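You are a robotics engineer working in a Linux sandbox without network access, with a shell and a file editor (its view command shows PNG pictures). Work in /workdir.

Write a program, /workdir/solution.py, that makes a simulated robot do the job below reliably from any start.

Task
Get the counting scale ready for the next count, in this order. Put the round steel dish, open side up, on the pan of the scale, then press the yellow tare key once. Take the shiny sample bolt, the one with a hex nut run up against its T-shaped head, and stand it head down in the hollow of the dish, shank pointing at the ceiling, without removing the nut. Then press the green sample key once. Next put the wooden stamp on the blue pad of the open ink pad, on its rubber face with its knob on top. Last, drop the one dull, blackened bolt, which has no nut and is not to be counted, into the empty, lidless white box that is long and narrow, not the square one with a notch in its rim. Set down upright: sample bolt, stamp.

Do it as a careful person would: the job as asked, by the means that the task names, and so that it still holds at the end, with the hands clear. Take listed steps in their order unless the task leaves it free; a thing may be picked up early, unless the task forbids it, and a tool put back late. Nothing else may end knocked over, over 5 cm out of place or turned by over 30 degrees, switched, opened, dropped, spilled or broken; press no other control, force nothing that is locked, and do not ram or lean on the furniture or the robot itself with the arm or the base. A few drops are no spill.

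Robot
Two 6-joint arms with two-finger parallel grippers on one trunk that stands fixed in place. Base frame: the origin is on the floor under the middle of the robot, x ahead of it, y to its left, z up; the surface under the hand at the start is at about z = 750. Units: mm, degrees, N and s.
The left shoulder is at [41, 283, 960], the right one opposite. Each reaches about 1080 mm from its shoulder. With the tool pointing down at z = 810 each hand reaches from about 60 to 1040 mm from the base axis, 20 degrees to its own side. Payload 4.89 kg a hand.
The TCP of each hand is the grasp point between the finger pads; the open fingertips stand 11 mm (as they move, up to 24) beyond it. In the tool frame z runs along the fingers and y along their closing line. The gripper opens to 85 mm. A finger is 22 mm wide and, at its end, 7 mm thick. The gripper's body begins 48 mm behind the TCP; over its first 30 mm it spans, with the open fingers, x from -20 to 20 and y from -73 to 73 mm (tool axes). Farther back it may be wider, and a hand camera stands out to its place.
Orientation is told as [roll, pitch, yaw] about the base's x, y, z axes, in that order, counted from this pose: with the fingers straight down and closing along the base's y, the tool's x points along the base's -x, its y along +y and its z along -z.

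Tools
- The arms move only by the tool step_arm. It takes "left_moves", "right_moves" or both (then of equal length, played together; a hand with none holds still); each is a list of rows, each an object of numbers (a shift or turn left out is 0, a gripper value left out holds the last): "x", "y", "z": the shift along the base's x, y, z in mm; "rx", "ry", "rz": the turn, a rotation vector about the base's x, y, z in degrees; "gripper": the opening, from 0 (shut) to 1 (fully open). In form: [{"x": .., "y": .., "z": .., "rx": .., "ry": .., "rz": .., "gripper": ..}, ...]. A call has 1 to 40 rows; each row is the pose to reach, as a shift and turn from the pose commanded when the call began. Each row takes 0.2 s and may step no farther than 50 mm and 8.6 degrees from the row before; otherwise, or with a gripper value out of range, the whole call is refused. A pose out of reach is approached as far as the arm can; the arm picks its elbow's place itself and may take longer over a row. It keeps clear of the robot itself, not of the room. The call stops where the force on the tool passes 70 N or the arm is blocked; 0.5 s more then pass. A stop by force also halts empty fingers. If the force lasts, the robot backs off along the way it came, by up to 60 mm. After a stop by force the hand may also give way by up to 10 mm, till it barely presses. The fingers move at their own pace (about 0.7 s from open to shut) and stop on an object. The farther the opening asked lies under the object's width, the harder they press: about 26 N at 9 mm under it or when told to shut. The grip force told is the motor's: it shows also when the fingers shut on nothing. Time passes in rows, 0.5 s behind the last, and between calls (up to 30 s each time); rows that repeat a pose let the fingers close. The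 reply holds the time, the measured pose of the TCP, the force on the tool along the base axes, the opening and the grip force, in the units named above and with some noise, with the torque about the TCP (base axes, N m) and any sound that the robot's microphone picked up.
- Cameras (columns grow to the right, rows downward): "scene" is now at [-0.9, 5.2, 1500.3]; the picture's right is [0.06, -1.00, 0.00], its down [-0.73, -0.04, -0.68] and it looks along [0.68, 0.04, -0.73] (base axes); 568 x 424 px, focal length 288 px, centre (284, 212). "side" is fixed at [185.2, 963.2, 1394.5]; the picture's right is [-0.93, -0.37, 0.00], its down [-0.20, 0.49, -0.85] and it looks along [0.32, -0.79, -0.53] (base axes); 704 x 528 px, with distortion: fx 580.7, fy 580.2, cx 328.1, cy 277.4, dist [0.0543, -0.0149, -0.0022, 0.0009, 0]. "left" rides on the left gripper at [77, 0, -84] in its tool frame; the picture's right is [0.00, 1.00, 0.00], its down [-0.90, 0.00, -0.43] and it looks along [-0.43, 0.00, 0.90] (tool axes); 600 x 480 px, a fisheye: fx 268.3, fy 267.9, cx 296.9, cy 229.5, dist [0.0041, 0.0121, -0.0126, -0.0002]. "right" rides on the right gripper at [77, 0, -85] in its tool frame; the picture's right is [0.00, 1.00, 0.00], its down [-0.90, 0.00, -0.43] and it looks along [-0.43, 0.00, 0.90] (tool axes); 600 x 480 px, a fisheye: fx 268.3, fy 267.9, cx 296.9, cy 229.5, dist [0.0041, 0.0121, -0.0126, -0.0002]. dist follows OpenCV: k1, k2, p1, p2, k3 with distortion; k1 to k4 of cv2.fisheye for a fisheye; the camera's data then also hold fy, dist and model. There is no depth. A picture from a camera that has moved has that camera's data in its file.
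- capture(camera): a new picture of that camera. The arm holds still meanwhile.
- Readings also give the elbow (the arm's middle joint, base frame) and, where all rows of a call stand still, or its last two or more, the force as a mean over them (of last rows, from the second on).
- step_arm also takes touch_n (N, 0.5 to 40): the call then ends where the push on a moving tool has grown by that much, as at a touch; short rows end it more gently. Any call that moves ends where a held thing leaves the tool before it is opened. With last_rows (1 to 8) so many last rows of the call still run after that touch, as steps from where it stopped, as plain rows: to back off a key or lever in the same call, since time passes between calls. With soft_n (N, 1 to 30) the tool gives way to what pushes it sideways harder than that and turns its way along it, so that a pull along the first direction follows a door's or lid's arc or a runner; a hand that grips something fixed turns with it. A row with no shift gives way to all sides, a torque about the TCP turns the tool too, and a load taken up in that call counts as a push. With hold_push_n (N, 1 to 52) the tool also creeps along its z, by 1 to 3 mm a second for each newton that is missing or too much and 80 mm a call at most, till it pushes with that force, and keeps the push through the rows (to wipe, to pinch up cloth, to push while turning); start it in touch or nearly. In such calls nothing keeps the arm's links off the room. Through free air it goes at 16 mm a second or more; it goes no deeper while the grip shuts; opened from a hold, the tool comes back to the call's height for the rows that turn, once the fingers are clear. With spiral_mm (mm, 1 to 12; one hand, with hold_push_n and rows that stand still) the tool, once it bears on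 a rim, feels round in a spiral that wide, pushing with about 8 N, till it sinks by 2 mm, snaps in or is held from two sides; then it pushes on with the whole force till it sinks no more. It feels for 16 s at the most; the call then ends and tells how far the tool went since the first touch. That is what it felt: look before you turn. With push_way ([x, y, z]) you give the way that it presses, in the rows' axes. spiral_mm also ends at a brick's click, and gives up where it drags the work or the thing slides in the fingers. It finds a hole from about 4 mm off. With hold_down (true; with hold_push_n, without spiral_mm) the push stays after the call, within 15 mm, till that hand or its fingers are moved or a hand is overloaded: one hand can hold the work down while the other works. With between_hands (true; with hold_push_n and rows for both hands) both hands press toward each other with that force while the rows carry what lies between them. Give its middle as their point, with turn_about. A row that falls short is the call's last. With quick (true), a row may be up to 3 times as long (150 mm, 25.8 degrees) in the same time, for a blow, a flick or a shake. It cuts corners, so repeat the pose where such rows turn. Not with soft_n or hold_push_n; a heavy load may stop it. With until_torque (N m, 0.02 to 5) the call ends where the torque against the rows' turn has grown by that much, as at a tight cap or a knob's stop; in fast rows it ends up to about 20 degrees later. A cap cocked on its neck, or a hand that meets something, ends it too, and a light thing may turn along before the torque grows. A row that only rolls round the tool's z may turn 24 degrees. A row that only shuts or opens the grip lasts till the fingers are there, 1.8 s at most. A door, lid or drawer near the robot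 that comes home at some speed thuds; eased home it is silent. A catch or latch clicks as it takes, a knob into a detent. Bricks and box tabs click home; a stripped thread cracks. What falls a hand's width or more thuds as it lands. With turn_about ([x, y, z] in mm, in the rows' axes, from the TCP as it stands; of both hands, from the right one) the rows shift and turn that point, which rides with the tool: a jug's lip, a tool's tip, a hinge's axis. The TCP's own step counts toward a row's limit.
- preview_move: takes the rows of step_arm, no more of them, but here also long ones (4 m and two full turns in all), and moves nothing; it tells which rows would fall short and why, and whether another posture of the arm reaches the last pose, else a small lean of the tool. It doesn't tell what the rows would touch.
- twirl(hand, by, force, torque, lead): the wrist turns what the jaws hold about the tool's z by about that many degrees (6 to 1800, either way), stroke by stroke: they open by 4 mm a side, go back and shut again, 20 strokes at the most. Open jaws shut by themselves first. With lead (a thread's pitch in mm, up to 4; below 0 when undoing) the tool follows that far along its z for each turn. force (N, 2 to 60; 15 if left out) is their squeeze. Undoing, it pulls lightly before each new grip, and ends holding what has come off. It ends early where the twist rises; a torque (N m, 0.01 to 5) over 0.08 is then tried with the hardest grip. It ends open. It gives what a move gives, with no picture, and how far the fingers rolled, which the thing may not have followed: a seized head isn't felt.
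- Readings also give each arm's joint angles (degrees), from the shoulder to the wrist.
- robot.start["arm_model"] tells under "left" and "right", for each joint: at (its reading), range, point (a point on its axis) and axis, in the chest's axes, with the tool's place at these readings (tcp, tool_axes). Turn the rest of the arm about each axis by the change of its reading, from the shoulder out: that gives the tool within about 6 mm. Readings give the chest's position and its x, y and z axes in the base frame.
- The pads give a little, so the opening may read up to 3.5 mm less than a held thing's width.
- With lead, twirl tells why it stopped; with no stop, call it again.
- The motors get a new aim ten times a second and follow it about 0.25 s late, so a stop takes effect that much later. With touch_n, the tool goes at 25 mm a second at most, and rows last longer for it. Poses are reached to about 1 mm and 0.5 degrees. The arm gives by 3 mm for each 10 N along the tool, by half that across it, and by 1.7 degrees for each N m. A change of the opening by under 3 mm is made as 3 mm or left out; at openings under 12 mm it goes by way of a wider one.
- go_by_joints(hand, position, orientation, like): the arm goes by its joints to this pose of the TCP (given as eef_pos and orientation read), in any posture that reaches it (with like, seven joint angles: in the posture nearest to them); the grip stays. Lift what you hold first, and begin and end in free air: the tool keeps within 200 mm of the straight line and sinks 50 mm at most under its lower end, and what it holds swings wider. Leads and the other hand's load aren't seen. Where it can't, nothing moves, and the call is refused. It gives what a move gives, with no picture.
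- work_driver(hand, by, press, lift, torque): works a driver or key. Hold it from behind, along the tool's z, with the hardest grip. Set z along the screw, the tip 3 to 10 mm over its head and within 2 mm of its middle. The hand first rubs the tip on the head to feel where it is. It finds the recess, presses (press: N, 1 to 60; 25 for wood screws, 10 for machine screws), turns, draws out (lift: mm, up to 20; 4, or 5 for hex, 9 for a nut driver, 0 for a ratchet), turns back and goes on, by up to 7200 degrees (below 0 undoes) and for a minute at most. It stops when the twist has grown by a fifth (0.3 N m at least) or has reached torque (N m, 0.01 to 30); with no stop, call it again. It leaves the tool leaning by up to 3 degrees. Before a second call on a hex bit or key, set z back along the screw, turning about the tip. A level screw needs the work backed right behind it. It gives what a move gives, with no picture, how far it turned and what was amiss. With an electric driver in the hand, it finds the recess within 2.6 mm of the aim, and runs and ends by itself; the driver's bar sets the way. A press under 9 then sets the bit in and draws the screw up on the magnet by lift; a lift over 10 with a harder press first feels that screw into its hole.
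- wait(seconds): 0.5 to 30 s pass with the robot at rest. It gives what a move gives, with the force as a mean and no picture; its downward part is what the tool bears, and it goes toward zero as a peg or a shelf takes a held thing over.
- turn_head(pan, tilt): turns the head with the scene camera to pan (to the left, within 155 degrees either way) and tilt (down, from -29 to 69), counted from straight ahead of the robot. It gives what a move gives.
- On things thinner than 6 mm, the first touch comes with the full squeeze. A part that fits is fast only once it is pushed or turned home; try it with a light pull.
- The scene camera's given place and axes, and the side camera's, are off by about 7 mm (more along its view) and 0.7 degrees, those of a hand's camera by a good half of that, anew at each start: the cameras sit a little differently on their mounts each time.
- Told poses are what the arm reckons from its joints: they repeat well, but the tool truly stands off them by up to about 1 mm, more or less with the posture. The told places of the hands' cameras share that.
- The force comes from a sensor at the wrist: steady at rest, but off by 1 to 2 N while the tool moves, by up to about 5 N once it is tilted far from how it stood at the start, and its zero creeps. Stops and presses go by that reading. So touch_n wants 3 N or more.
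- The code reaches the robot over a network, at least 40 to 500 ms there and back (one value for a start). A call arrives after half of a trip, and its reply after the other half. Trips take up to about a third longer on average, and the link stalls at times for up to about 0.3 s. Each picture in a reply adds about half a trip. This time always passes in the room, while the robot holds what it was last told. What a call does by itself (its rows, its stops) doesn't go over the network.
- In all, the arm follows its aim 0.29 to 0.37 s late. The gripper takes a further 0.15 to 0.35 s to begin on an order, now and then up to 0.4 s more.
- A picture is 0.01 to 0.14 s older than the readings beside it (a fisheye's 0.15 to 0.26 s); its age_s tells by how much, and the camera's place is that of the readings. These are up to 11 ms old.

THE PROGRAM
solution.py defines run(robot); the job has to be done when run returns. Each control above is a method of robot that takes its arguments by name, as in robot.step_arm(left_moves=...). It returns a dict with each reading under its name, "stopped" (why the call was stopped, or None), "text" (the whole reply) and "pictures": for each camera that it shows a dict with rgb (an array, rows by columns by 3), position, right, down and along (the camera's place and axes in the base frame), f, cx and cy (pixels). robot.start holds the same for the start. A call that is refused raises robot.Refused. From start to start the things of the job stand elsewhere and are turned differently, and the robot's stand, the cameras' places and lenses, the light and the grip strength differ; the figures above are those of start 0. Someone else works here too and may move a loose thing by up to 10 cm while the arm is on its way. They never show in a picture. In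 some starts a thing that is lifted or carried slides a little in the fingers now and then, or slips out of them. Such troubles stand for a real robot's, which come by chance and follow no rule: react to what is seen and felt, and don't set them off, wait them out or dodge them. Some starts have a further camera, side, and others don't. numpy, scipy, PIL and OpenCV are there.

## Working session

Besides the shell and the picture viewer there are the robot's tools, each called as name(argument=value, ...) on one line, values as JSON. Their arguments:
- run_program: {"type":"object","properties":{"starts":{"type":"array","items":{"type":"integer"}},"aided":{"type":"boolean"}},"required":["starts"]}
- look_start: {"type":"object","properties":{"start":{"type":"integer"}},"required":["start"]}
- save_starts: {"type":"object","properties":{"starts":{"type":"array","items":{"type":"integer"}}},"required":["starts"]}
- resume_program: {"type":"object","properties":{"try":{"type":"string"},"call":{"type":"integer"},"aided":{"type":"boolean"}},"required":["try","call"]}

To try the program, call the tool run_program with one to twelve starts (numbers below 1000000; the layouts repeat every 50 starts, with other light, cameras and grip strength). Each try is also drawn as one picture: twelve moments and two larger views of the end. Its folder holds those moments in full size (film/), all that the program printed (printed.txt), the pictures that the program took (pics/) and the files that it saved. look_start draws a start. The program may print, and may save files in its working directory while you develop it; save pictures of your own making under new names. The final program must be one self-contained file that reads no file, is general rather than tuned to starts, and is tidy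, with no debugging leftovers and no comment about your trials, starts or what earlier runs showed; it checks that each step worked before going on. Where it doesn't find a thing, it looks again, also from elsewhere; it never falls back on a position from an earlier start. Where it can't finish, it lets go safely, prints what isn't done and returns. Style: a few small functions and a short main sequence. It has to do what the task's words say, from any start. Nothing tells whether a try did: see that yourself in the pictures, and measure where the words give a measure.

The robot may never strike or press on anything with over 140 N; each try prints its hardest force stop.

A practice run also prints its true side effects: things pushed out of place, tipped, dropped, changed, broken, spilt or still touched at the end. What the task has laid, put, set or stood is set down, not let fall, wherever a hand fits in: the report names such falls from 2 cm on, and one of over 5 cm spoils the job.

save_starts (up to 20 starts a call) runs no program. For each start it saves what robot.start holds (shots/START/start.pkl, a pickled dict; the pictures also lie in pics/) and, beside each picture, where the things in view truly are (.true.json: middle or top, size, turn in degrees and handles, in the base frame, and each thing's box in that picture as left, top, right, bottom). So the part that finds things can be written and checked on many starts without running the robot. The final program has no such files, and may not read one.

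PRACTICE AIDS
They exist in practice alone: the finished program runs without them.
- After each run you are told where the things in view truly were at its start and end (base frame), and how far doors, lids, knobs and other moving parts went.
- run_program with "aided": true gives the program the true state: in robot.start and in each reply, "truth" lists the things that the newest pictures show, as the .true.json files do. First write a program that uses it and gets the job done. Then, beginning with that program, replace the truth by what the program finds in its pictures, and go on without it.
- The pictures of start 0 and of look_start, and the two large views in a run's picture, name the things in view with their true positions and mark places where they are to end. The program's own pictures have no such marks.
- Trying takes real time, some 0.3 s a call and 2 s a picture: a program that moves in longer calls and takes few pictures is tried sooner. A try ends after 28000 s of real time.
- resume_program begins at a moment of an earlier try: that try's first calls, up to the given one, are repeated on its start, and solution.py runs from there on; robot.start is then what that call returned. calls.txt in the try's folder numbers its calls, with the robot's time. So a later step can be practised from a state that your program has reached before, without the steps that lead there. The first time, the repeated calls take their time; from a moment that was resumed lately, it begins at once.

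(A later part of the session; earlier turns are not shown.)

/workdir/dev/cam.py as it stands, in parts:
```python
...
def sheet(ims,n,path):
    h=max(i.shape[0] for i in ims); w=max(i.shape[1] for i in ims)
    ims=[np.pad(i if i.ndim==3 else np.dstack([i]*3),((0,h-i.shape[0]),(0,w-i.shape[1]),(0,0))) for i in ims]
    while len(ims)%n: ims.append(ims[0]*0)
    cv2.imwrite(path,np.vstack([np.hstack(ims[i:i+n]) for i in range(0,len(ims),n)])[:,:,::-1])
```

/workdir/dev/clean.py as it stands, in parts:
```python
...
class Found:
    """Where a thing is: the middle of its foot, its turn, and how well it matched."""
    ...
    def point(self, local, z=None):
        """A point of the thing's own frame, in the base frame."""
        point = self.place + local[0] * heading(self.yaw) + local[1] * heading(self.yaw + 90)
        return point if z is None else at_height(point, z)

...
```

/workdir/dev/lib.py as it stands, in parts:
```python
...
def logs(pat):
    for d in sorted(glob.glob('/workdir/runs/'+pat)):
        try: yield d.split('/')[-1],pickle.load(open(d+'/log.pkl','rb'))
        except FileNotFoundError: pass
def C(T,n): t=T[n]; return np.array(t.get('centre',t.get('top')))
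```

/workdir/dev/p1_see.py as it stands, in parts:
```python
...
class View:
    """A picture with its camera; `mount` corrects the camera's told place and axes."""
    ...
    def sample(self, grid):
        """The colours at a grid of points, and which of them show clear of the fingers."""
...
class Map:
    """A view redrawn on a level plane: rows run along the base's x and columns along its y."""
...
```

```bash
cd /workdir/dev; cat p4_job.py; cat harness.py; cat build.sh sum.sh lib.py lp.py ed.py
```

```text
# ---------------------------------------------------------------- looking, taking, setting down

class Worker:
    """The robot at the bench."""

    def __init__(self, robot):
        self.robot = robot
        self.left, self.right = Hand(robot, "left"), Hand(robot, "right")
        self.bench = Bench()
        self.held = None
        self.done = set()
        self.key_force = 10.0

    def roomiest(self, poses, but=None, enough=20.0, back=0.0):
        """The first pose in reach with enough room round the hand, or else the one with the most."""
        obstacles = self.bench.obstacles(but)
        tall = [(outline, top) for outline, top in obstacles if top > BENCH + 20]
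        for pose in sorted(poses, key=lambda pose: [-min(pose.clearance(some), enough) for some in (tall, obstacles)]):
            if pose.clearance(tall) > -5 and self.left.reaches(pose.by((0, 0, back))):
                return pose
        raise Cramped("the hand has no room or no reach there")

    def look_around(self, pan):
        """A picture from the head, with both hands out of the way."""
        self.right.park()
        self.left.park()
        self.robot.turn_head(pan=pan, tilt=42)
        self.robot.wait(seconds=0.5)
        return View(self.robot.capture(camera="scene")["pictures"]["scene"])

    def look_down(self, point, z):
        """A picture from the left hand, with the camera above a point or, far out, leaning toward it."""
        if point[0] > FAR:
            poses = [Pose(at_height(point, z) - 30 * lean / np.linalg.norm(lean), bearing(lean), lean)
                     for lean in outward_leans(point)]
        else:
            poses = [Pose(at_height(point, z) + CAMERA_OFFSET * heading(spin), spin) for spin in (0, 45, -45, 90, 120)]
        self.left.travel(self.roomiest(poses))
        return self.left.look()

    def lookouts(self, thing):
        """Views to search for the thing, each with the middle and the half size of the area to search."""
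        sweeps = [(self.bench.seen[thing].place, 280, 140)] if thing in self.bench.seen else []
        if thing is not BOX:
            sweeps += [(self.bench.scale.point(p), 300, (190, 240)) for p in product((110, 200), (280, 600, 80))]
        for place, height, half in sweeps:
            with suppress(Cramped):
                yield self.look_down(place, BENCH + height), place, half
        if thing not in (SAMPLE, REJECT):
            for pan in (20, -10):
                yield self.look_around(pan), self.bench.scale.place, 1000

    def find(self, thing):
        """Looks from one place after another until a close view shows the thing clearly; else takes the best."""
        best = Found(None, score=0.65 * thing.clear)
        for i, (view, middle, half) in enumerate(self.lookouts(thing)):
            for rough in self.bench.spot(view, thing, middle, half)[:3]:
                with suppress(Cramped):
                    aside = 30 * heading(120 * i) * (i > 1)
                    close = self.look_down(rough.place + aside, rough.place[2] + thing.shape.height + 150)
                    sights = [f for f in self.bench.spot(close, thing, rough.place, 45) if passes_for(thing, close, f)]
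                    best = max([best, *sights], key=lambda found: found.score)
                if best.score > thing.clear:
                    break
            if best.score > thing.clear:
                break
        if best.place is None:
            raise Trouble(f"the {thing.name} is not to be seen")
        self.bench.seen[thing] = best
        return best

    def close_in(self, thing, hover, height=TRAVEL, step=40.0):
        """Goes to the pose `hover(place of the thing)` until the thing is seen from there to have stayed put."""
        for _ in range(4):
            before = self.bench.seen[thing]
            self.left.travel(hover(before), height, step)
            now = self.bench.spot(self.left.look(), thing, before.place, 20, 0.4)
            turned = thing.shape.period and now and abs(wrap(now[0].yaw - before.yaw, thing.shape.period))
            if now and apart(now[0].place, before.place) < 6 and turned < 8:
                self.bench.seen[thing] = now[0]
                return now[0]
            self.find(thing)
        raise Trouble(f"the {thing.name} is not where it was seen")

    def take(self, thing, aim, back):
        """Grasps the thing at the pose `aim(its place)`, after a last look from `back` short of that."""
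        hand = self.left
        hand.grip(thing.opening)
        found = self.close_in(thing, lambda found: aim(found).by((0, 0, back)))
        grasp = aim(found)
        hand.go(grasp.by((0, 0, min(back, 45))))
        if hand.feel(grasp, step=2.5):
            if hand.pose.gap(grasp)[0] > 5:
                raise Trouble(f"the fingers met something at the {thing.name}")
            hand.go(hand.pose.shifted(2 * UP))
        hand.grip(0)
        self.held = Hold(thing, found, hand.pose)
        self.check_hold()
        return self.held

    def check_hold(self):
        thing = self.held.thing
        if not 0.7 * thing.width - 1.5 < self.left.width < 1.3 * thing.width + 2:
            raise Trouble(f"the {thing.name} is not properly between the fingers")

    def carry(self, *poses, step=25.0):
        for pose in poses:
            self.left.go(pose, step)
            self.check_hold()

    def set_down(self, pose, found):
        """Lowers the held thing till it rests, which should be at about this pose, and lets go."""
        self.carry(pose.shifted(22 * UP), step=12)
        touched = self.left.feel(pose.shifted(-14 * UP), force=3.5, step=1.0)
        self.check_hold()
        if not touched or self.left.pose.place[2] > pose.place[2] + 10:
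            raise Trouble(f"the {self.held.thing.name} did not come to rest where it should")
        self.release(found)

    def release(self, found):
        """Opens the fingers and backs off; the thing is now expected at `found`."""
        self.left.grip(self.held.thing.opening)
        self.bench.seen[self.held.thing] = found
        self.held = None
        self.left.go(self.left.pose.by((0, 0, 60)), step=12)

    def recover(self):
        """After a mishap: puts back what is still held, and takes both hands up."""
        hand, held = self.left, self.held
        hand.rest()
        if held and hand.width > 1.5:
            with suppress(Trouble):
                if apart(hand.pose.place, held.grasp.place) > 10:
                    hand.travel(held.grasp.shifted(20 * UP), hand.pose.place[2] + 20, step=25)
            hand.feel(hand.pose.at(min(held.grasp.place[2], BENCH + 25)), step=1.5)
        if held:
            self.release(held.carried_to(hand.pose))
        for hand in (self.left, self.right):
            hand.rest()
            hand.go(hand.pose.at(max(hand.pose.place[2], TRAVEL)))
        self.right.park()


@dataclass
class Hold:
    """A thing in the left hand: where it lay, and the pose at which it was grasped."""
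    thing: Thing
    lay: Found
    grasp: Pose

    def offset(self, point):
        """A point of the thing as it lay, in the tool's frame."""
        return (point - self.grasp.place) @ self.grasp.axes

    def carried_to(self, pose):
        """Where on the bench the thing is with the hand at this pose."""
        place = pose.place + pose.axes @ self.offset(self.lay.place)
        return Found(at_height(place, self.lay.place[2]), self.lay.yaw + pose.spin - self.grasp.spin)

    def pose_for(self, goal):
        """The hand's pose that has the thing at `goal`, turned only about the vertical."""
        change = goal.yaw - self.lay.yaw
        pose = Pose(goal.place, wrap(self.grasp.spin + change), turn(UP, change) @ self.grasp.lean)
        return pose.by(self.offset(self.lay.place))


def outward_leans(point):
    return [lean * heading(bearing(point - SHOULDER)) for lean in (25, 32, 40)]


def spins(yaw, period=180, limit=115):
    """The wrist's spins that line up with a yaw, the smallest first."""
    return sorted((s for s in wrap(yaw + np.arange(0, 360, period)) if abs(s) <= limit), key=abs)


# ---------------------------------------------------------------- the steps

def get_bearings(worker):
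    """Finds the scale and the larger things with the head, and calibrates the hands' cameras on the keys."""
    bench = worker.bench
    for pan in (5, -25, 30):
        view = worker.look_around(pan)
        keys = find_keys(view, (500, 0), (300, 700))
        if keys is not None:
            break
    else:
        raise Trouble("the scale is not to be seen")
    bench.scale, bench.cartons = scale_from(keys), find_cartons(view)
    for thing in (DISH, PAD, STAMP, BOX):
        middle, half = ((950, 200), (250, 500)) if thing is BOX else ((500, 250), (230, 450))
        for found in bench.spot(view, thing, middle, half)[:1]:
            bench.seen[thing] = found
    worker.right.grip(0)
    for hand in (worker.right, worker.left):
        bench.scale = hand.calibrate(bench.scale)
        worker.right.park()
    worker.find(STAMP)
    worker.done.add("bearings")


def dish_is_on_pan(worker):
    dish = worker.find(DISH)
    return dish.place[2] == PAN_TOP and apart(dish.place, worker.bench.pan.place) < 14


def put_dish_on_pan(worker):
    """Pinches the wall of the dish, and sets it down with the hand on the side of the displays."""
    pan = worker.bench.pan

    def pinch(dish, side):
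        rim = dish.place + (DISH_RADIUS - 2) * heading(side) + (DISH_HEIGHT + 1) * UP
        return Pose(rim, side - 90, -DISH_FLARE * heading(side))

    sides = pan.yaw + 90 + np.array(sorted(range(-105, 76, 15), key=abs))
    held = worker.take(DISH, lambda dish: worker.roomiest([pinch(dish, s) for s in sides], DISH), 35)
    goal, lifted = pinch(pan, pan.yaw + 90), PAN_TOP + DISH_HEIGHT + 26
    worker.carry(held.grasp.at(lifted), goal.at(lifted), step=20)
    worker.set_down(goal, pan)


def press(worker, colour):
    """Presses a key with the right hand; it counts if it clicks or the displays change."""
    bench, hand = worker.bench, worker.right
    worker.left.travel(Pose(bench.scale.point((130, 420), BENCH + 250)))
    for back in (130, 40, 40):
        before = bench.scale
        hand.travel(Pose(before.point(KEYS[colour], KEY_TOP + FINGERTIPS + back), before.yaw))
        view = hand.look()
        keys = find_keys(view, before.place, 200)
        if keys is not None:
            bench.scale = scale_from(keys)
            if back < 100 and apart(bench.scale.place, before.place) < 4:
                break
    else:
        raise Trouble(f"the {colour} key is not to be seen")
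    hover = hand.pose
    lean = 12 * heading(bench.scale.yaw + 90)
    on_key = Pose(bench.scale.point(KEYS[colour], KEY_TOP), bench.scale.yaw, lean).by((0, -7, FINGERTIPS))
    hand.go(on_key.shifted(4 * UP), step=15)
    hand.feel(on_key.shifted(-(6 + 0.4 * worker.key_force) * UP), worker.key_force, step=0.3)
    if "click" in hand.readings["text"]:
        worker.done.add(colour)
    hand.go(hand.pose.shifted(15 * UP))
    hand.go(hover)
    displays = [[bench.scale.point((x, y)) for y in range(25, 135)] for x in range(-12, 12)]
    old, new = (v.sample(displays)[0].mean(axis=2) for v in (view, hand.look()))
    if np.mean(np.abs(old / old.mean() - new / new.mean()) > 0.35) > 0.02:
        worker.done.add(colour)
    if colour not in worker.done:
        worker.key_force = min(40.0, 1.7 * worker.key_force)
    hand.park()


def sample_stands(worker):
    """Whether two slanting views, from different sides, show the bolt upright where it was put."""
    if "stood" in worker.done:
        foot = worker.bench.seen[SAMPLE].place
        scores = []
        for side in (90, 150, 40):
            way = -heading(worker.bench.scale.yaw + side)
            worker.left.travel(Pose(foot - 60 * way + 125 * UP, bearing(way), 35 * way))
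            view = worker.left.look().tipped(foot + (BOLT_LENGTH - 20) * UP)
            scores.append(match(view, BARE_SHANK, np.zeros(3), 8, 0.7, np.arange(-4, 5, 2))[0].score)
        if np.median(scores) > 0.3:
            return True
        worker.done.remove("stood")
    return False


def tips_just_over(pose, ground, half_gap=0.0):
    """The pose at the height where the lowest corner of the fingertips just clears the ground."""
    corners = np.array(list(product((-11, 11), (-half_gap, half_gap), [FINGERTIPS]))) @ pose.axes.T
    return pose.at(ground + 1.8 - corners[:, 2].min())


def slanting_grasp(bolt):
    """A grasp on the shank from behind, slanting enough to turn the bolt upright afterward."""
    pose = Pose(bolt.point((-10, 0)), wrap(bolt.yaw - 180), SLANT * heading(bolt.yaw))
    return tips_just_over(pose.by((0, 0, 17)), bolt.place[2])


def take_bolt_from_above(worker, thing):
    def aim(bolt):
        leans = [lean * heading(bolt.yaw) for lean in (0, 14, -14, 28, -28)]
        leans.append(7 * heading(bearing(bolt.place - SHOULDER)))
        poses = [Pose(bolt.point((-2, 0)), spin, lean) for lean in leans for spin in spins(bolt.yaw)]
        return worker.roomiest([tips_just_over(p.by((0, 0, 18)), bolt.place[2], 16) for p in poses], thing, 8, 85)

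    return worker.take(thing, aim, 85)


def lay_sample_out(worker):
    """Moves the sample bolt to a free place, head away from the scale, where the slanting grasp fits."""
    worker.find(REJECT)
    goal = Found(worker.bench.free_place(), worker.bench.scale.yaw + 90)
    held = take_bolt_from_above(worker, SAMPLE)
    pose = held.pose_for(goal)
    lifted = PAN_TOP + DISH_HEIGHT + 45
    worker.carry(held.grasp.at(lifted), pose.at(lifted))
    worker.set_down(pose, goal)


def stand_sample_in_dish(worker):
    bench = worker.bench

    def aim(bolt):
        grasp = slanting_grasp(bolt)
        if bolt.place[2] > BENCH or abs(grasp.spin) > 125 or grasp.clearance(bench.obstacles(SAMPLE)) < 5:
            raise Cramped
        return grasp

    worker.find(SAMPLE)
    try:
        held = worker.take(SAMPLE, aim, 70)
    except Cramped:
        return lay_sample_out(worker)
    head = held.offset(held.lay.point((BOLT_LENGTH / 2, 0)) + 9.5 * UP)
    way = heading(bench.scale.yaw - 90)

    def upright(dish):
        return Pose(dish.place + DISH_FLOOR * UP, bearing(way), (90 + BOLT_SLOPE - SLANT) * way).by(head)

    lifted = PAN_TOP + DISH_HEIGHT + 70
    worker.carry(held.grasp.at(lifted), step=15)
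    dish = worker.close_in(DISH, lambda dish: upright(dish).at(lifted + 20), lifted, step=25)
    worker.set_down(upright(dish), Found(dish.place + DISH_FLOOR * UP))
    worker.done.add("stood")


def stamp_is_on_pad(worker):
    pad, stamp = worker.find(PAD), worker.find(STAMP)
    corners = stamp.points(rectangle(*STAMP_SIZE))
    return stamp.place[2] > BENCH and outside(pad.points(rectangle(*PAD_SIZE)), corners).max() < 0


def put_stamp_on_pad(worker):
    def grasp(stamp):
        return worker.roomiest([Pose(stamp.place + KNOB * UP, spin) for spin in spins(stamp.yaw)], STAMP)

    def over(pad):
        spin = min(spins(pad.yaw), key=lambda s: abs(s - held.grasp.spin))
        return Pose(pad.place + (PAD_HEIGHT + KNOB) * UP, spin)

    held = worker.take(STAMP, grasp, 45)
    lifted = BENCH + PAD_HEIGHT + KNOB + 22
    worker.carry(held.grasp.at(lifted), step=10)
    pose = over(worker.close_in(PAD, lambda pad: over(pad).at(lifted), lifted, step=20))
    worker.set_down(pose, Found(pose.place - KNOB * UP, pose.spin))


def reject_is_in_box(worker):
    if "dropped" not in worker.done:
        return False
    box = worker.find(BOX)
    inside = box.points(rectangle(*BOX_SIZE) * 0.95)
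    for shift in ((0, 0), (40, 0), (-30, 25), (0, -30)):
        view = worker.look_down(box.point(shift), BENCH + 200)
        for bolt in locate(view, BOLT_IN_BOX, box.place + 3 * UP, BOX_SIZE[0] / 2, 4):
            if bolt.score > 0.48 and within(inside, bolt.place):
                return True
    if within(inside, worker.bench.seen[REJECT].place):
        raise Trouble("the blackened bolt is not to be seen in the box")
    worker.done.remove("dropped")
    return False


def drop_reject_in_box(worker):
    """Lets the bolt go at the level of the rim, where only the fingers can reach into the box."""
    def over(box):
        place = box.place + (BOX_HEIGHT + 20) * UP
        poses = (Pose(place - 10 * lean / np.linalg.norm(lean), bearing(lean), lean) for lean in outward_leans(place))
        return next((pose for pose in poses if worker.left.reaches(pose)), Pose(place))

    worker.find(BOX)
    worker.find(REJECT)
    held = take_bolt_from_above(worker, REJECT)
    worker.carry(held.grasp.at(TRAVEL - 20), step=15)
    pose = over(worker.close_in(BOX, lambda box: over(box).by((0, 0, 90)), TRAVEL - 20))
    worker.check_hold()
    if worker.left.feel(pose, step=5):
        raise Trouble("the hand met something at the box")
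    worker.release(worker.bench.seen[BOX])
    worker.done.add("dropped")


STEPS = [
    ("finding the scale", lambda worker: "bearings" in worker.done, get_bearings),
    ("putting the dish on the pan", dish_is_on_pan, put_dish_on_pan),
    ("pressing the tare key", lambda worker: "yellow" in worker.done, lambda worker: press(worker, "yellow")),
    ("standing the sample bolt in the dish", sample_stands, stand_sample_in_dish),
    ("pressing the sample key", lambda worker: "green" in worker.done, lambda worker: press(worker, "green")),
    ("putting the stamp on the ink pad", stamp_is_on_pad, put_stamp_on_pad),
    ("dropping the blackened bolt into the box", reject_is_in_box, drop_reject_in_box),
]


def achieve(worker, is_done, act):
    """Acts until a look shows that the step is done, recovering after each mishap."""
    for tries_left in range(7, -1, -1):
        try:
            if is_done(worker):
                return True
            if tries_left:
                act(worker)
        except (Trouble, worker.robot.Refused) as trouble:
            print("Trouble:", trouble)
            with suppress(Trouble, worker.robot.Refused):
                worker.recover()
    return False


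def run(robot):
    worker = Worker(robot)
    for i, (_, is_done, act) in enumerate(STEPS):
        if not achieve(worker, is_done, act):
            print("Not done:", "; ".join(name for name, _, _ in STEPS[i:]))
            break
    else:
        print("All steps are done.")
    for hand in (worker.left, worker.right):
        with suppress(Trouble, robot.Refused):
            hand.park()


# ======================= development harness
import pickle as _pk, time as _t, sys as _sys
_run = run
FAULT = {}
def run(robot):
    notes=[]; log=[]; T={}; W=[None]; clock=[0]; rel=[None]
    NAMES={'dish':'steel parts dish','sample bolt':'sample bolt','blackened bolt':'blackened t-bolt','stamp':'rubber stamp','ink pad':'ink pad top','long white box':'oblong lidless box'}
    def note(*a): notes.append('%5.0f '%clock[0]+' '.join(str(x) for x in a))
    def C(t): return np.array(t.get('centre',t.get('top')))
    np.set_printoptions(precision=1,suppress=True)
    def upd(r):
        clock[0]=r.get('clock',clock[0]); w=W[0]
        held=NAMES[w.held.thing.name] if w and w.held else None
        for t in r.get('truth',[]):
            n=t['name']+(' top' if 'top' in t else '')
            if n in T and n!=held and (n in NAMES.values() or n=='counting scale') and (np.linalg.norm(C(t)-C(T[n]))>2.5 or abs(t.get('tilt',0)-T[n].get('tilt',0))>4):
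                note('TRUE-MOVED',n,C(T[n]),T[n]['yaw'],'->',C(t),t['yaw'],'tilt',t.get('tilt'),'hand',r.get('left_eef_pos'))
            T[n]=t
            if n==held and 'left_eef_pos' in r and r['left_width']<w.held.thing.width+8:
                A=Rotation.from_euler('xyz',r['left_orientation'],degrees=True).as_matrix()@DOWN; q=(C(t)-r['left_eef_pos'])@A
                if rel[0] is not None and np.linalg.norm(q-rel[0])>2: note('TRUE-SLID',n,q-rel[0],'at',C(t),'tilt',t['tilt'],'w',r['left_width'])
                if rel[0] is None or np.linalg.norm(q-rel[0])>2: rel[0]=q
        if not held: rel[0]=None
    class P:
        start=robot.start; Refused=robot.Refused
        def __getattr__(s,n):
            def f(**k):
                r=getattr(robot,n)(**k); upd(r)
                if n=='capture':
                    fr=_sys._getframe(1); names=[]
                    while fr: names.append(fr.f_code.co_name); fr=fr.f_back
                    c=k['camera']; m=np.zeros(6) if c=='scene' else getattr(W[0],c).mount
                    if 'calibrate' not in names: log.append(('/'.join(x for x in names[:6] if x not in('look','<genexpr>','run','achieve','<lambda>','<module>')),r['pictures'][c],m.copy(),dict(T)))
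                elif n=='step_arm':
                    heard=[l for l in r['text'].split('\n') if 'heard' in l]
                    if (heard and 'click' not in heard[0]) or (r['stopped'] and 'as much as' not in r['stopped']): note('STOP',r['stopped'] and r['stopped'][:110],heard,r['left_eef_pos'],r['left_width'])
                elif n=='preview_move' and 'short' in r['text']: note('PREVIEW',r['text'][:200])
                return r
            return f
    def wrapm(cls,name,after):
        old=getattr(cls,name)
        def new(s,*a,**k):
            out=old(s,*a,**k); after(s,out,*a); return out
        setattr(cls,name,new)
    def err(thing,f):
        t=T.get(NAMES[thing.name])
        if not t: return '%s %s %.0f s%.2f'%(thing.name,f.place,f.yaw,f.score)
        off={'blackened bolt':180,'long white box':90}.get(thing.name,0)
        return '%s err %s a%.0f z%.0f s%.2f'%(thing.name,(f.place-C(t))[:2],wrap(f.yaw-t['yaw']-off,thing.shape.period or 1e-9),f.place[2],f.score)
    wrapm(Worker,'__init__',lambda s,o,*a:W.__setitem__(0,s))
    wrapm(Worker,'find',lambda s,o,t:note('find',err(t,o),'pic',len(log)-1))
    wrapm(Worker,'close_in',lambda s,o,t,*a:note('hover',err(t,s.bench.seen[t]),'spin %.0f'%s.left.pose.spin,'pic',len(log)-1))
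    wrapm(Worker,'take',lambda s,o,t,*a:note('took',t.name,s.left.width))
    wrapm(Hand,'feel',lambda s,o,g,*a:note('feel',s.side,o,s.pose.place-g.place,'click '*s.readings['text'].count('click')))
    wrapm(Hand,'calibrate',lambda s,o,*a:note('cal',s.side,s.mount))
    g=globals(); oldl=g['locate']; oldm=g['match']
    def loc(*a):
        o=oldl(*a); n=_sys._getframe(1).f_code.co_name
        if n in('put_dish_on_pan','reject_is_in_box'): note(n,[((f.place-a[2])[:2].round().tolist(),round(f.score,2)) for f in o])
        return o
    def mat(*a):
        o=oldm(*a); n=_sys._getframe(1).f_code.co_name
        if n=='sample_stands': note(n,o[0].place,o[0].yaw,'%.2f'%o[0].score,'true tilt',T.get('sample bolt',{}).get('tilt'),'pic',len(log)-1)
        return o
    g['locate']=loc; g['match']=mat
    g['print']=lambda *a:(note('PRINT',*a),_sys.stdout.write(' '.join(map(str,a))[:150]+'\n'))
    exec(INJECT,{**g,**locals()})
    t0=_t.process_time(); upd(robot.start)
    try: _run(P())
    finally:
        note('cpu %.0f'%(_t.process_time()-t0))
        open('notes.txt','w').write('\n'.join(notes)+'\n'); _pk.dump(log,open('log.pkl','wb'))
#!/bin/bash
# build.sh [dev [inject.py]]
cd /workdir/dev
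cat p0_head.py p1_see.py p2_arm.py p3_bench.py p4_job.py > clean.py
cp clean.py ../solution.py
if [ "$1" = dev ]; then cat harness.py >> ../solution.py; python - "$2" >> ../solution.py <<'P'
import sys
print('INJECT=%r'%(open(sys.argv[1]).read() if sys.argv[1] else ''))
P
fi
python -m pyflakes clean.py 2>/dev/null; python -c "import runpy;runpy.run_path('/workdir/solution.py')"; wc -l clean.py
#!/bin/bash
cd /workdir/runs
for d in $1*; do echo "== $d $(tail -1 $d/notes.txt)"; grep -h "TRUE-\|STOP st\|PRINT [TN]\|click click" $d/notes.txt | grep -v "PRINT Trouble: stopped" | cut -c1-${2:-170} | head -${3:-12}; done
exec(''.join(open('/workdir/dev/'+f).read() for f in ('p0_head.py','p1_see.py','p2_arm.py','p3_bench.py','p4_job.py')))
import pickle,glob,sys,time
from cam import sheet
np.set_printoptions(precision=1,suppress=True,linewidth=200)
def logs(pat):
    for d in sorted(glob.glob('/workdir/runs/'+pat)):
        try: yield d.split('/')[-1],pickle.load(open(d+'/log.pkl','rb'))
        except FileNotFoundError: pass
def C(T,n): t=T[n]; return np.array(t.get('centre',t.get('top')))
# lp.py RUN ncols width idx...
from lib import *
run,log=next(logs(sys.argv[1]+'*')); w=int(sys.argv[3]); ims=[]
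for i in map(int,sys.argv[4:]):
    im=cv2.resize(log[i][1]['rgb'],(w,w*4//5),interpolation=cv2.INTER_AREA if w<600 else cv2.INTER_CUBIC); cv2.putText(im,'%d %s'%(i,log[i][0][:40]),(3,14),0,.45,(255,255,0),1); ims.append(im)
sheet(ims,int(sys.argv[2]),'m0.png')
def sub(f,a,b,n=1):
    s=open('/workdir/dev/'+f).read()
    assert s.count(a)>=1,(f,a)
    assert n!=1 or s.count(a)==1,('many',f,a)
    open('/workdir/dev/'+f,'w').write(s.replace(a,b))
def between(f,a,b,new):
    s=open('/workdir/dev/'+f).read(); i=s.index(a); j=s.index(b,i) if b else len(s)
    open('/workdir/dev/'+f,'w').write(s[:i]+new+s[j:])
```

```bash
cd /workdir/dev; sed -n 1,80p ../runs/018_start165/notes.txt | cut -c1-200; python - <<'E'
from lib import *
run,log=next(logs('018_start165'))
for i,l in enumerate(log[:45]): 
    T=l[3]; print(i,l[0],np.array(l[1]['position']), C(T,'rubber stamp') if 'rubber stamp' in T else None)
print(log[40][3]['rubber stamp']); print(log[10][3]['rubber stamp'])
E
```

```text
   36 cal right [ 0.2 -0.1  5.1 -0.2  0.3 -0.1]
   66 cal left [ 1.4 -1.8 -3.1  0.1  0.4  0.5]
   76 find stamp err [ 0.6 -1.6] a0 z750 s0.89 pic 2
   86 find dish err [-0.7 -1.9] a-0 z750 s0.65 pic 4
   94 hover dish err [-0.7 -1.2] a-0 z750 s0.43 spin 0 pic 5
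   99 feel left False [ 0.3  0.7 -0.4] 
  100 took dish 2.7
  113 feel left True [ 0.   0.5 13.9] 
  123 find dish err [-0.9 -1.3] a-0 z812 s0.69 pic 7
  143 feel right True [0.3 0.5 7. ] click 
  161 find sample bolt err [ 1.8 -1.7] a2 z750 s0.71 pic 12
  173 hover sample bolt err [-1.7 -0.2] a-1 z750 s0.70 spin -88 pic 13
  179 feel left False [ 0.4 -0.4 -0.6] 
  180 took sample bolt 9.9
  188 hover dish err [-3.8  1.6] a-0 z812 s0.47 spin -90 pic 14
  196 feel left True [ 0.7  0.3 13.7] 
  203 sample_stands [-2.1 -0.7  0. ] -2.0 0.38 true tilt 0 pic 15
  208 sample_stands [5.6 0.7 0. ] -2.0 0.45 true tilt 0 pic 16
  215 sample_stands [ 3.5 -0.7  0. ] 2.0 0.62 true tilt 0 pic 17
  237 feel right True [0.2 0.2 7.2] click 
  252 find ink pad err [-0.3 -1.7] a0 z750 s0.98 pic 22
  263 find stamp err [ 0.1 -2.1] a0 z750 s0.83 pic 24
  272 hover stamp err [-0.4 -1.1] a1 z750 s0.82 spin -78 pic 25
  278 feel left False [ 0.3 -0.1  0.4] 
  280 took stamp 28.5
  286 hover ink pad err [-0.3  1.2] a0 z750 s0.56 spin -108 pic 26
  292 TRUE-SLID rubber stamp [15.6 14.2 -2. ] at [420. 344. 809.] tilt 12 w 0.0
  292 STOP stopped in row 18 (left hand): the held thing left the tool; the commanded pose is now the measured one [] [401.2, 332.2, 837.0] 0.0
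  292 feel left True [-0.5 -0.  19. ] 
  292 PRINT Trouble: the stamp is not properly between the fingers
  311 find ink pad err [-0.5 -2. ] a1 z750 s0.94 pic 28
  420 PREVIEW left hand would fall short: row 15 (row 15: joint 3 at its end (1 is at the shoulder); short by 10.0 mm and 1.0 degrees; no clear posture reaches the last pose from here)
  420 PREVIEW left hand would fall short: row 15 (row 15: joint 3 at its end (1 is at the shoulder); short by 38.0 mm and 2.0 degrees; no clear posture reaches the last pose from here)
  420 PREVIEW left hand would fall short: row 14, 15 (row 14: joint 3 at its end (1 is at the shoulder); short by 27.0 mm and 1.0 degrees; no clear posture reaches the last pose from here)
  425 find stamp err [-3.   1.8] a84 z750 s0.49 pic 46
  502 PREVIEW left hand would fall short: row 15 (row 15: joint 3 at its end (1 is at the shoulder); short by 5.0 mm and 0.0 degrees; no clear posture reaches the last pose from here)
  502 PREVIEW left hand would fall short: row 15 (row 15: joint 3 at its end (1 is at the shoulder); short by 31.0 mm and 1.0 degrees; no clear posture reaches the last pose from here)
  502 PREVIEW left hand would fall short: row 14, 15 (row 14: joint 3 at its end (1 is at the shoulder); short by 19.0 mm and 1.0 degrees; no clear posture reaches the last pose from here)
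  516 PREVIEW left hand would fall short: row 15 (row 15: joint 3 at its end (1 is at the shoulder); short by 12.0 mm and 0.0 degrees; no clear posture reaches the last pose from here)
  516 PREVIEW left hand would fall short: row 15 (row 15: joint 3 at its end (1 is at the shoulder); short by 39.0 mm and 2.0 degrees; no clear posture reaches the last pose from here)
  516 PREVIEW left hand would fall short: row 14, 15 (row 14: joint 3 at its end (1 is at the shoulder); short by 29.0 mm and 1.0 degrees; no clear posture reaches the last pose from here)
  522 find stamp err [-2.   2.3] a84 z750 s0.53 pic 62
  618 PREVIEW left hand would fall short: row 15 (row 15: joint 3 at its end (1 is at the shoulder); short by 11.0 mm and 1.0 degrees; no clear posture reaches the last pose from here)
  618 PREVIEW left hand would fall short: row 15 (row 15: joint 3 at its end (1 is at the shoulder); short by 38.0 mm and 2.0 degrees; no clear posture reaches the last pose from here)
  618 PREVIEW left hand would fall short: row 14, 15 (row 14: joint 3 at its end (1 is at the shoulder); short by 27.0 mm and 1.0 degrees; no clear posture reaches the last pose from here)
  624 find stamp err [-2.5  2.3] a84 z750 s0.53 pic 79
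  716 PREVIEW left hand would fall short: row 15 (row 15: joint 3 at its end (1 is at the shoulder); short by 10.0 mm and 1.0 degrees; no clear posture reaches the last pose from here)
  716 PREVIEW left hand would fall short: row 15 (row 15: joint 3 at its end (1 is at the shoulder); short by 37.0 mm and 2.0 degrees; no clear posture reaches the last pose from here)
  716 PREVIEW left hand would fall short: row 14, 15 (row 14: joint 3 at its end (1 is at the shoulder); short by 26.0 mm and 1.0 degrees; no clear posture reaches the last pose from here)
  722 find stamp err [-2.6  2.3] a83 z750 s0.48 pic 95
  804 PREVIEW left hand would fall short: row 15 (row 15: joint 3 at its end (1 is at the shoulder); short by 4.0 mm and 0.0 degrees; no clear posture reaches the last pose from here)
  804 PREVIEW left hand would fall short: row 15 (row 15: joint 3 at its end (1 is at the shoulder); short by 31.0 mm and 1.0 degrees; no clear posture reaches the last pose from here)
  804 PREVIEW left hand would fall short: row 14, 15 (row 14: joint 3 at its end (1 is at the shoulder); short by 19.0 mm and 1.0 degrees; no clear posture reaches the last pose from here)
  823 PREVIEW left hand would fall short: row 5 (row 5: joint 3 at its end (1 is at the shoulder); short by 16.0 mm and 1.0 degrees; no clear posture reaches the last pose from here)
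  823 PREVIEW left hand would fall short: row 4, 5 (row 4: joint 3 at its end (1 is at the shoulder); short by 7.0 mm and 0.0 degrees; no clear posture reaches the last pose from here)
  823 PREVIEW left hand would fall short: row 4, 5 (row 4: joint 3 at its end (1 is at the shoulder); short by 29.0 mm and 3.0 degrees; no clear posture reaches the last pose from here)
  833 find stamp err [-2.   1.8] a84 z750 s0.53 pic 112
  833 PRINT Trouble: the stamp is not where it was seen
  846 find ink pad err [ 0.  -1.4] a1 z750 s0.94 pic 114
  948 PREVIEW left hand would fall short: row 5 (row 5: joint 3 at its end (1 is at the shoulder); short by 14.0 mm and 1.0 degrees; no clear posture reaches the last pose from here)
  948 PREVIEW left hand would fall short: row 4, 5 (row 4: joint 3 at its end (1 is at the shoulder); short by 6.0 mm and 0.0 degrees; no clear posture reaches the last pose from here)
  948 PREVIEW left hand would fall short: row 4, 5 (row 4: joint 3 at its end (1 is at the shoulder); short by 27.0 mm and 3.0 degrees; no clear posture reaches the last pose from here)
  958 find stamp err [-2.5  1.8] a84 z750 s0.52 pic 131
 1036 PREVIEW left hand would fall short: row 16 (row 16: joint 3 at its end (1 is at the shoulder); short by 7.0 mm and 0.0 degrees; no clear posture reaches the last pose from here)
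 1036 PREVIEW left hand would fall short: row 16 (row 16: joint 3 at its end (1 is at the shoulder); short by 34.0 mm and 2.0 degrees; no clear posture reaches the last pose from here)
 1036 PREVIEW left hand would fall short: row 15, 16 (row 15: joint 3 at its end (1 is at the shoulder); short by 24.0 mm and 1.0 degrees; no clear posture reaches the last pose from here)
 1054 PREVIEW left hand would fall short: row 5 (row 5: joint 3 at its end (1 is at the shoulder); short by 14.0 mm and 1.0 degrees; no clear posture reaches the last pose from here)
 1054 PREVIEW left hand would fall short: row 4, 5 (row 4: joint 3 at its end (1 is at the shoulder); short by 6.0 mm and 0.0 degrees; no clear posture reaches the last pose from here)
 1054 PREVIEW left hand would fall short: row 4, 5 (row 4: joint 3 at its end (1 is at the shoulder); short by 28.0 mm and 3.0 degrees; no clear posture reaches the last pose from here)
 1064 find stamp err [542.5  44. ] a-74 z750 s0.50 pic 147
 1064 PRINT Trouble: the hand has no room or no reach there
 1077 find ink pad err [-0.3 -2. ] a1 z750 s0.94 pic 149
 1167 PREVIEW left hand would fall short: row 20 (row 20: joint 3 at its end (1 is at the shoulder); short by 6.0 mm and 0.0 degrees; no clear posture reaches the last pose from here)
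 1167 PREVIEW left hand would fall short: row 20 (row 20: joint 3 at its end (1 is at the shoulder); short by 35.0 mm and 1.0 degrees; no clear posture reaches the last pose from here)
 1167 PREVIEW left hand would fall short: row 19, 20 (row 19: joint 3 at its end (1 is at the shoulder); short by 27.0 mm and 1.0 degrees; no clear posture reaches the last pose from here)
 1190 PREVIEW left hand would fall short: row 5 (row 5: joint 3 at its end (1 is at the shoulder); short by 16.0 mm and 1.0 degrees; no clear posture reaches the last pose from here)
 1190 PREVIEW left hand would fall short: row 4, 5 (row 4: joint 3 at its end (1 is at the shoulder); short by 7.0 mm and 0.0 degrees; no clear posture reaches the last pose from here)
 1190 PREVIEW left hand would fall short: row 4, 5 (row 4: joint 3 at its end (1 is at the shoulder); short by 27.0 mm and 3.0 degrees; no clear posture reaches the last pose from here)
 1200 find stamp err [504.2 -27.1] a-76 z750 s0.55 pic 167
 1202 PRINT Trouble: the hand has no room or no reach there
0 look_around/get_bearings [   3.3    8.  1507.8] [511. 570. 789.]
1 look_down/lookouts/find/new/get_bearings [ 498.9  567.5 1114.7] [511. 570. 789.]
2 look_down/find/new/get_bearings [ 511.3  567.2 1004.5] [511. 570. 789.]
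3 look_down/lookouts/find/new/dish_is_on_pan [ 370.9  112.9 1114.3] [511. 570. 789.]
4 look_down/find/new/dish_is_on_pan [ 377.3  110.5 1026.4] [511. 570. 789.]
5 close_in/new/take/new/put_dish_on_pan [299.6 224.9 904.9] [511. 570. 789.]
6 look_down/lookouts/find/new/dish_is_on_pan [ 435.2 -202.4 1114.4] [511. 570. 789.]
7 look_down/find/new/dish_is_on_pan [ 436.3 -203.5 1088.4] [511. 570. 789.]
8 press [ 244.9 -226.6 1030.5] [511. 570. 789.]
9 press [ 244.3 -225.9  940.4] [511. 570. 789.]
10 press [ 243.8 -226.3  940.2] [511. 570. 789.]
11 look_down/lookouts/find/new/stand_sample_in_dish [ 430.5   54.  1134.1] [511. 570. 789.]
12 look_down/find/new/stand_sample_in_dish [520.6  50.5 992.4] [511. 570. 789.]
13 close_in/new/take/new/stand_sample_in_dish [522.9  10.1 948.5] [511. 570. 789.]
14 close_in/new/stand_sample_in_dish [436.6 -71.3 916. ] [511. 570. 789.]
15 sample_stands [434.4 -28.6 975.1] [511. 570. 789.]
16 sample_stands [ 284.8 -115.2  976. ] [511. 570. 789.]
17 sample_stands [564.6 -89.5 975.9] [511. 570. 789.]
18 press [ 244.6 -250.5 1030. ] [511. 570. 789.]
19 press [ 244.6 -253.1  941.3] [511. 570. 789.]
20 press [ 244.5 -253.1  940.4] [511. 570. 789.]
21 look_down/lookouts/find/new/stamp_is_on_pad [ 397.4  328.3 1114.2] [511. 570. 789.]
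22 look_down/find/new/stamp_is_on_pad [402.4 328.1 998.7] [511. 570. 789.]
23 look_down/lookouts/find/new/stamp_is_on_pad [ 511.3  567.7 1114.4] [511. 570. 789.]
24 look_down/find/new/stamp_is_on_pad [ 511.1  566.9 1003.7] [511. 570. 789.]
25 close_in/new/take/new/put_stamp_on_pad [496.2 642.  947.7] [511. 570. 789.]
26 close_in/new/put_stamp_on_pad [425.7 401.8 937.9] [403. 330. 824.]
27 look_down/lookouts/find/new/stamp_is_on_pad [ 402.2  331.7 1114.4] [480. 340. 769.]
28 look_down/find/new/stamp_is_on_pad [401.7 330.4 997.6] [480. 340. 769.]
29 look_down/lookouts/find/new/stamp_is_on_pad [ 401.2  331.5 1114.7] [480. 340. 769.]
30 look_down/find/new/stamp_is_on_pad [ 479.1  342.1 1004.1] [480. 340. 769.]
31 look_down/lookouts/find/new/stamp_is_on_pad [ 431.8   55.  1134.4] [480. 340. 769.]
32 look_down/lookouts/find/new/stamp_is_on_pad [ 432.9  373.9 1134.3] [480. 340. 769.]
33 look_down/find/new/stamp_is_on_pad [ 463.2  316.6 1004.2] [480. 340. 769.]
34 look_down/find/new/stamp_is_on_pad [ 440.5  289.1 1004.5] [480. 340. 769.]
35 look_down/lookouts/find/new/stamp_is_on_pad [ 431.4 -145.1 1134.2] [480. 340. 769.]
36 look_down/lookouts/find/new/stamp_is_on_pad [ 521.9   54.6 1134. ] [480. 340. 769.]
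37 look_down/lookouts/find/new/stamp_is_on_pad [ 523.4  373.3 1135.1] [480. 340. 769.]
38 look_down/find/new/stamp_is_on_pad [ 454.3  314.  1003.8] [480. 340. 769.]
39 look_down/find/new/stamp_is_on_pad [ 487.3  323.5 1004.5] [480. 340. 769.]
40 look_down/lookouts/find/new/stamp_is_on_pad [ 521.8 -145.6 1134.3] [480. 340. 769.]
41 look_around/lookouts/find/new/stamp_is_on_pad [  -1.7   30.7 1507.8] [480. 340. 769.]
42 look_down/find/new/stamp_is_on_pad [913.2 412.9 935.6] [480. 340. 769.]
43 look_down/find/new/stamp_is_on_pad [ 436.1  350.9 1003.5] [480. 340. 769.]
44 look_around/lookouts/find/new/stamp_is_on_pad [   2.3  -15.6 1507.8] [480. 340. 769.]
{'name': 'rubber stamp', 'centre': [480.0, 340.0, 769.0], 'size': [62.0, 30.0, 78.0], 'yaw': 117.0, 'tilt': 102, 'foot_top_z': [738.0, 801.0]}
{'name': 'rubber stamp', 'centre': [511.0, 570.0, 789.0], 'size': [62.0, 30.0, 78.0], 'yaw': 102.0, 'tilt': 0, 'foot_top_z': [750.0, 828.0]}
```

```bash
cd /workdir/dev; python lp.py 018_start165 2 800 24 30 39 28
```

```text
(no output)
```

View /workdir/dev/m0.png

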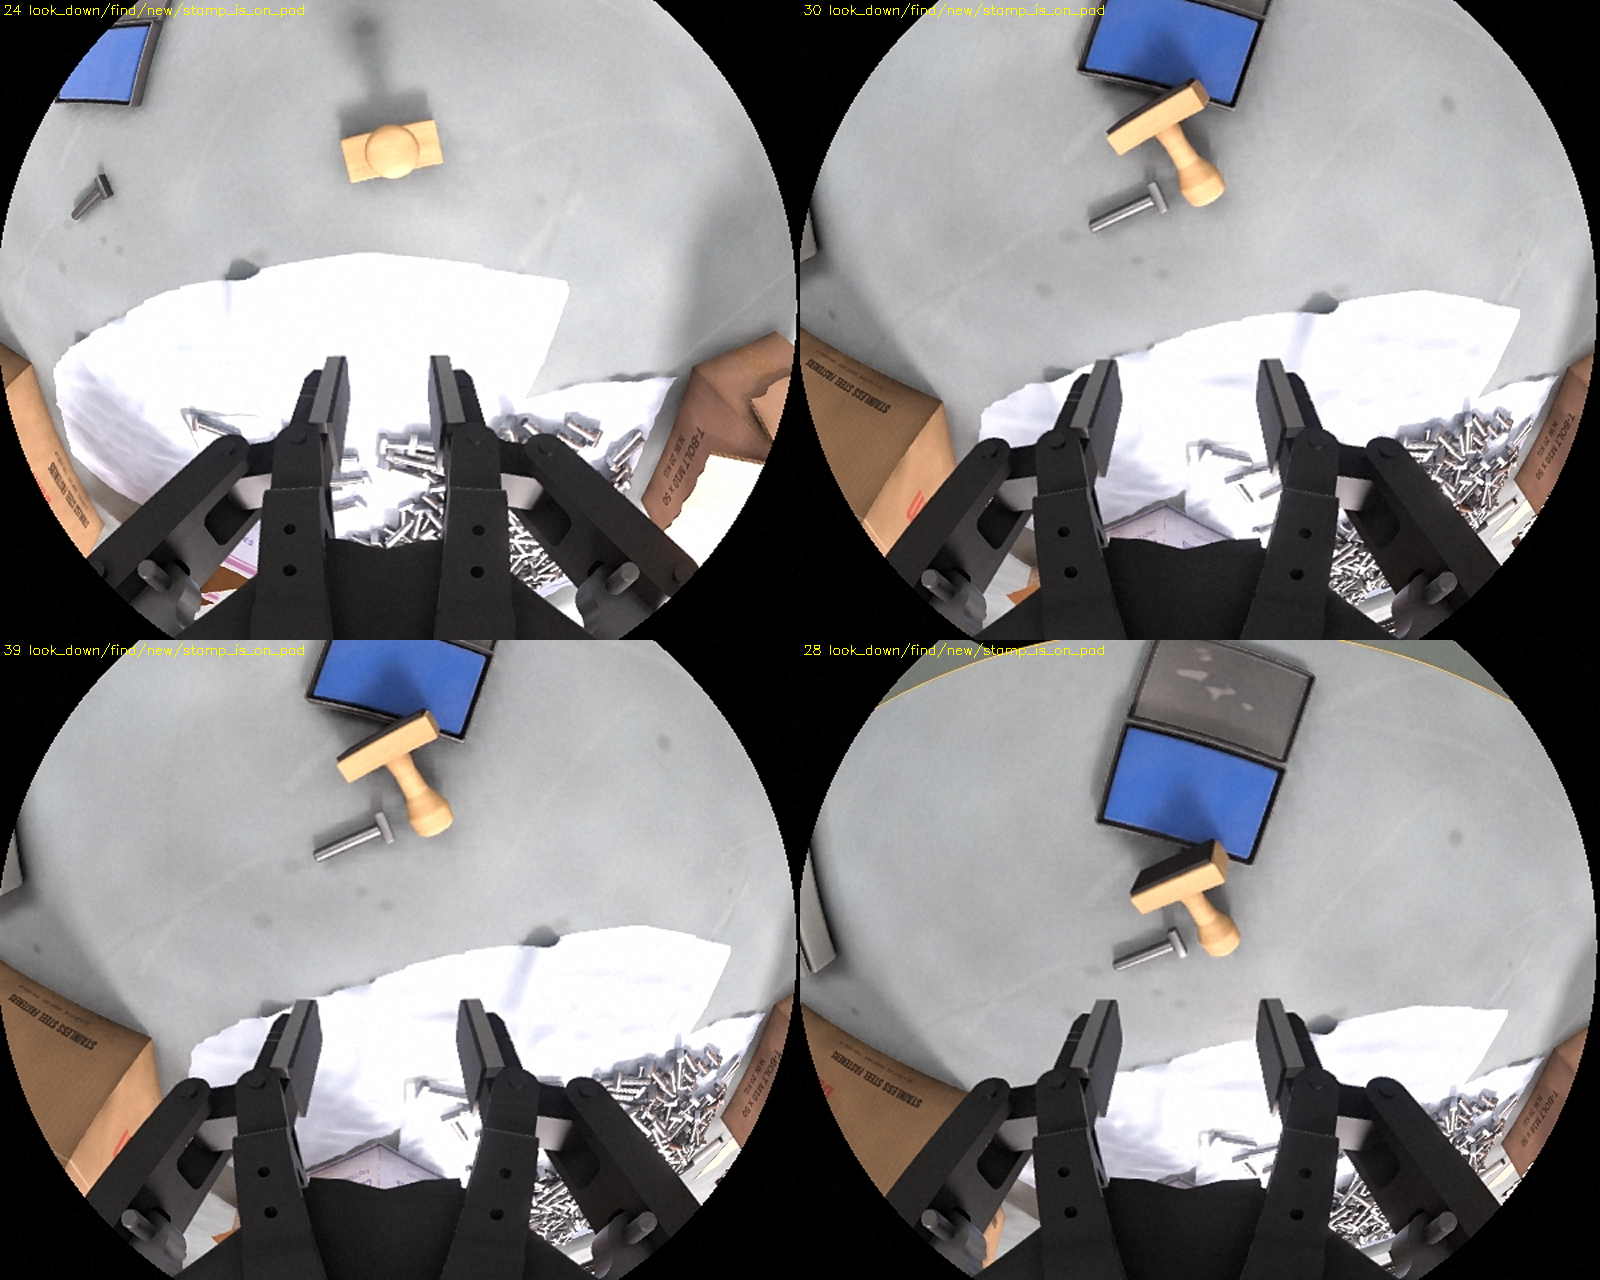

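```bash
cd /workdir/runs; ls -d 0* | wc -l; grep -H -A1 -B2 "left the tool" */notes.txt | grep "TRUE\|left the tool" | sed 's/the commanded pose is now the measured one//; s/notes.txt//' | cut -c1-190; echo; grep -H "TRUE-SLID" */notes.txt | sed 's/notes.txt//' | cut -c1-150 | head -40
```

```text
56
012_start122/:  103 STOP stopped in row 5 (left hand): the held thing left the tool;  [] [419.8, 126.8, 880.7] 0.0
012_start122/:  103 PRINT Trouble: stopped in row 5 (left hand): the held thing left the tool; 
012_start122/-  104 TRUE-SLID steel parts dish [0.7 2.2 2.3] at [428.  94. 771.] tilt 0 w 0.0
012_start137/:  106 STOP stopped in row 5 (left hand): the held thing left the tool;  [] [442.8, -2.2, 880.1] 0.0
012_start137/:  106 PRINT Trouble: stopped in row 5 (left hand): the held thing left the tool; 
013_start150/:  302 STOP stopped in row 4 (left hand): the held thing left the tool;  [] [374.4, 188.7, 854.2] 0.0
013_start150/:  302 PRINT Trouble: stopped in row 4 (left hand): the held thing left the tool; 
013_start153/:  143 STOP stopped in row 5 (left hand): the held thing left the tool;  [] [369.1, 56.0, 878.0] 0.0
013_start153/:  143 PRINT Trouble: stopped in row 5 (left hand): the held thing left the tool; 
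013_start153/-  144 TRUE-SLID steel parts dish [-0.2  1.3  1.6] at [370. -10. 771.] tilt 0 w 0.0
018_start165/-  292 TRUE-SLID rubber stamp [15.6 14.2 -2. ] at [420. 344. 809.] tilt 12 w 0.0
018_start165/:  292 STOP stopped in row 18 (left hand): the held thing left the tool;  [] [401.2, 332.2, 837.0] 0.0

011_start14/:  406 TRUE-SLID blackened t-bolt [29.8 -0.5 90.1] at [1044.  174.  758.] tilt 0 w 32.5
012_start122/:  104 TRUE-SLID steel parts dish [0.7 2.2 2.3] at [428.  94. 771.] tilt 0 w 0.0
013_start123/:  398 TRUE-SLID blackened t-bolt [-1.2  1.7 -0. ] at [995. 226. 933.] tilt 25 w 10.0
013_start124/:  108 TRUE-SLID steel parts dish [-0.5  0.4  2. ] at [ 437. -250.  854.] tilt 4 w 3.5
013_start124/:  275 TRUE-SLID rubber stamp [-7.  -4.  20.1] at [311. 297. 805.] tilt 9 w 27.3
013_start153/:  144 TRUE-SLID steel parts dish [-0.2  1.3  1.6] at [370. -10. 771.] tilt 0 w 0.0
013_start153/:  193 TRUE-SLID steel parts dish [-0.7  0.3  2. ] at [ 437. -251.  852.] tilt 1 w 4.7
018_start124/:  389 TRUE-SLID blackened t-bolt [2.3 0.  1. ] at [988. 224. 849.] tilt 56 w 9.9
018_start165/:  292 TRUE-SLID rubber stamp [15.6 14.2 -2. ] at [420. 344. 809.] tilt 12 w 0.0
018_start169/:  280 TRUE-SLID rubber stamp [-1.4 -4.3 10. ] at [403. 315. 815.] tilt 9 w 28.0
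018_start170/:  110 TRUE-SLID steel parts dish [-0.3  0.1  3.1] at [ 435. -251.  853.] tilt 1 w 2.7
018_start170/:  192 TRUE-SLID sample bolt [-2.4  0.1  1.6] at [ 437. -250.  928.] tilt 6 w 9.9
```

```bash
cd /workdir/dev; cat > t1.py <<'E'
from lib import *
run,log=next(logs('018_start165'))
ims=[]
for i in (30,39,43):
    v=View(log[i][1],log[i][2]); m=Map(v,np.array([480,340,772.]),70,0.25)
    im=np.uint8(np.clip(m.rgb,0,255))
    f=Found(np.array([480,340,772.]),27)
    grid=[[f.point((x,y)) for y in np.arange(-50,50,.2)] for x in np.arange(-55,55,.2)]
    im=np.uint8(np.clip(v.sample(grid)[0],0,255)).copy()
    for k in range(-50,51,10):
        cv2.line(im,(0,int((k+55)*5)),(500,int((k+55)*5)),(255,0,0) if k==0 else (0,160,0),1); cv2.line(im,(int((k+50)*5),0),(int((k+50)*5),550),(255,0,0) if k==0 else (0,160,0),1)
    ims.append(im)
sheet(ims,3,'m0.png')
E
python t1.py
```

```text
(no output)
```

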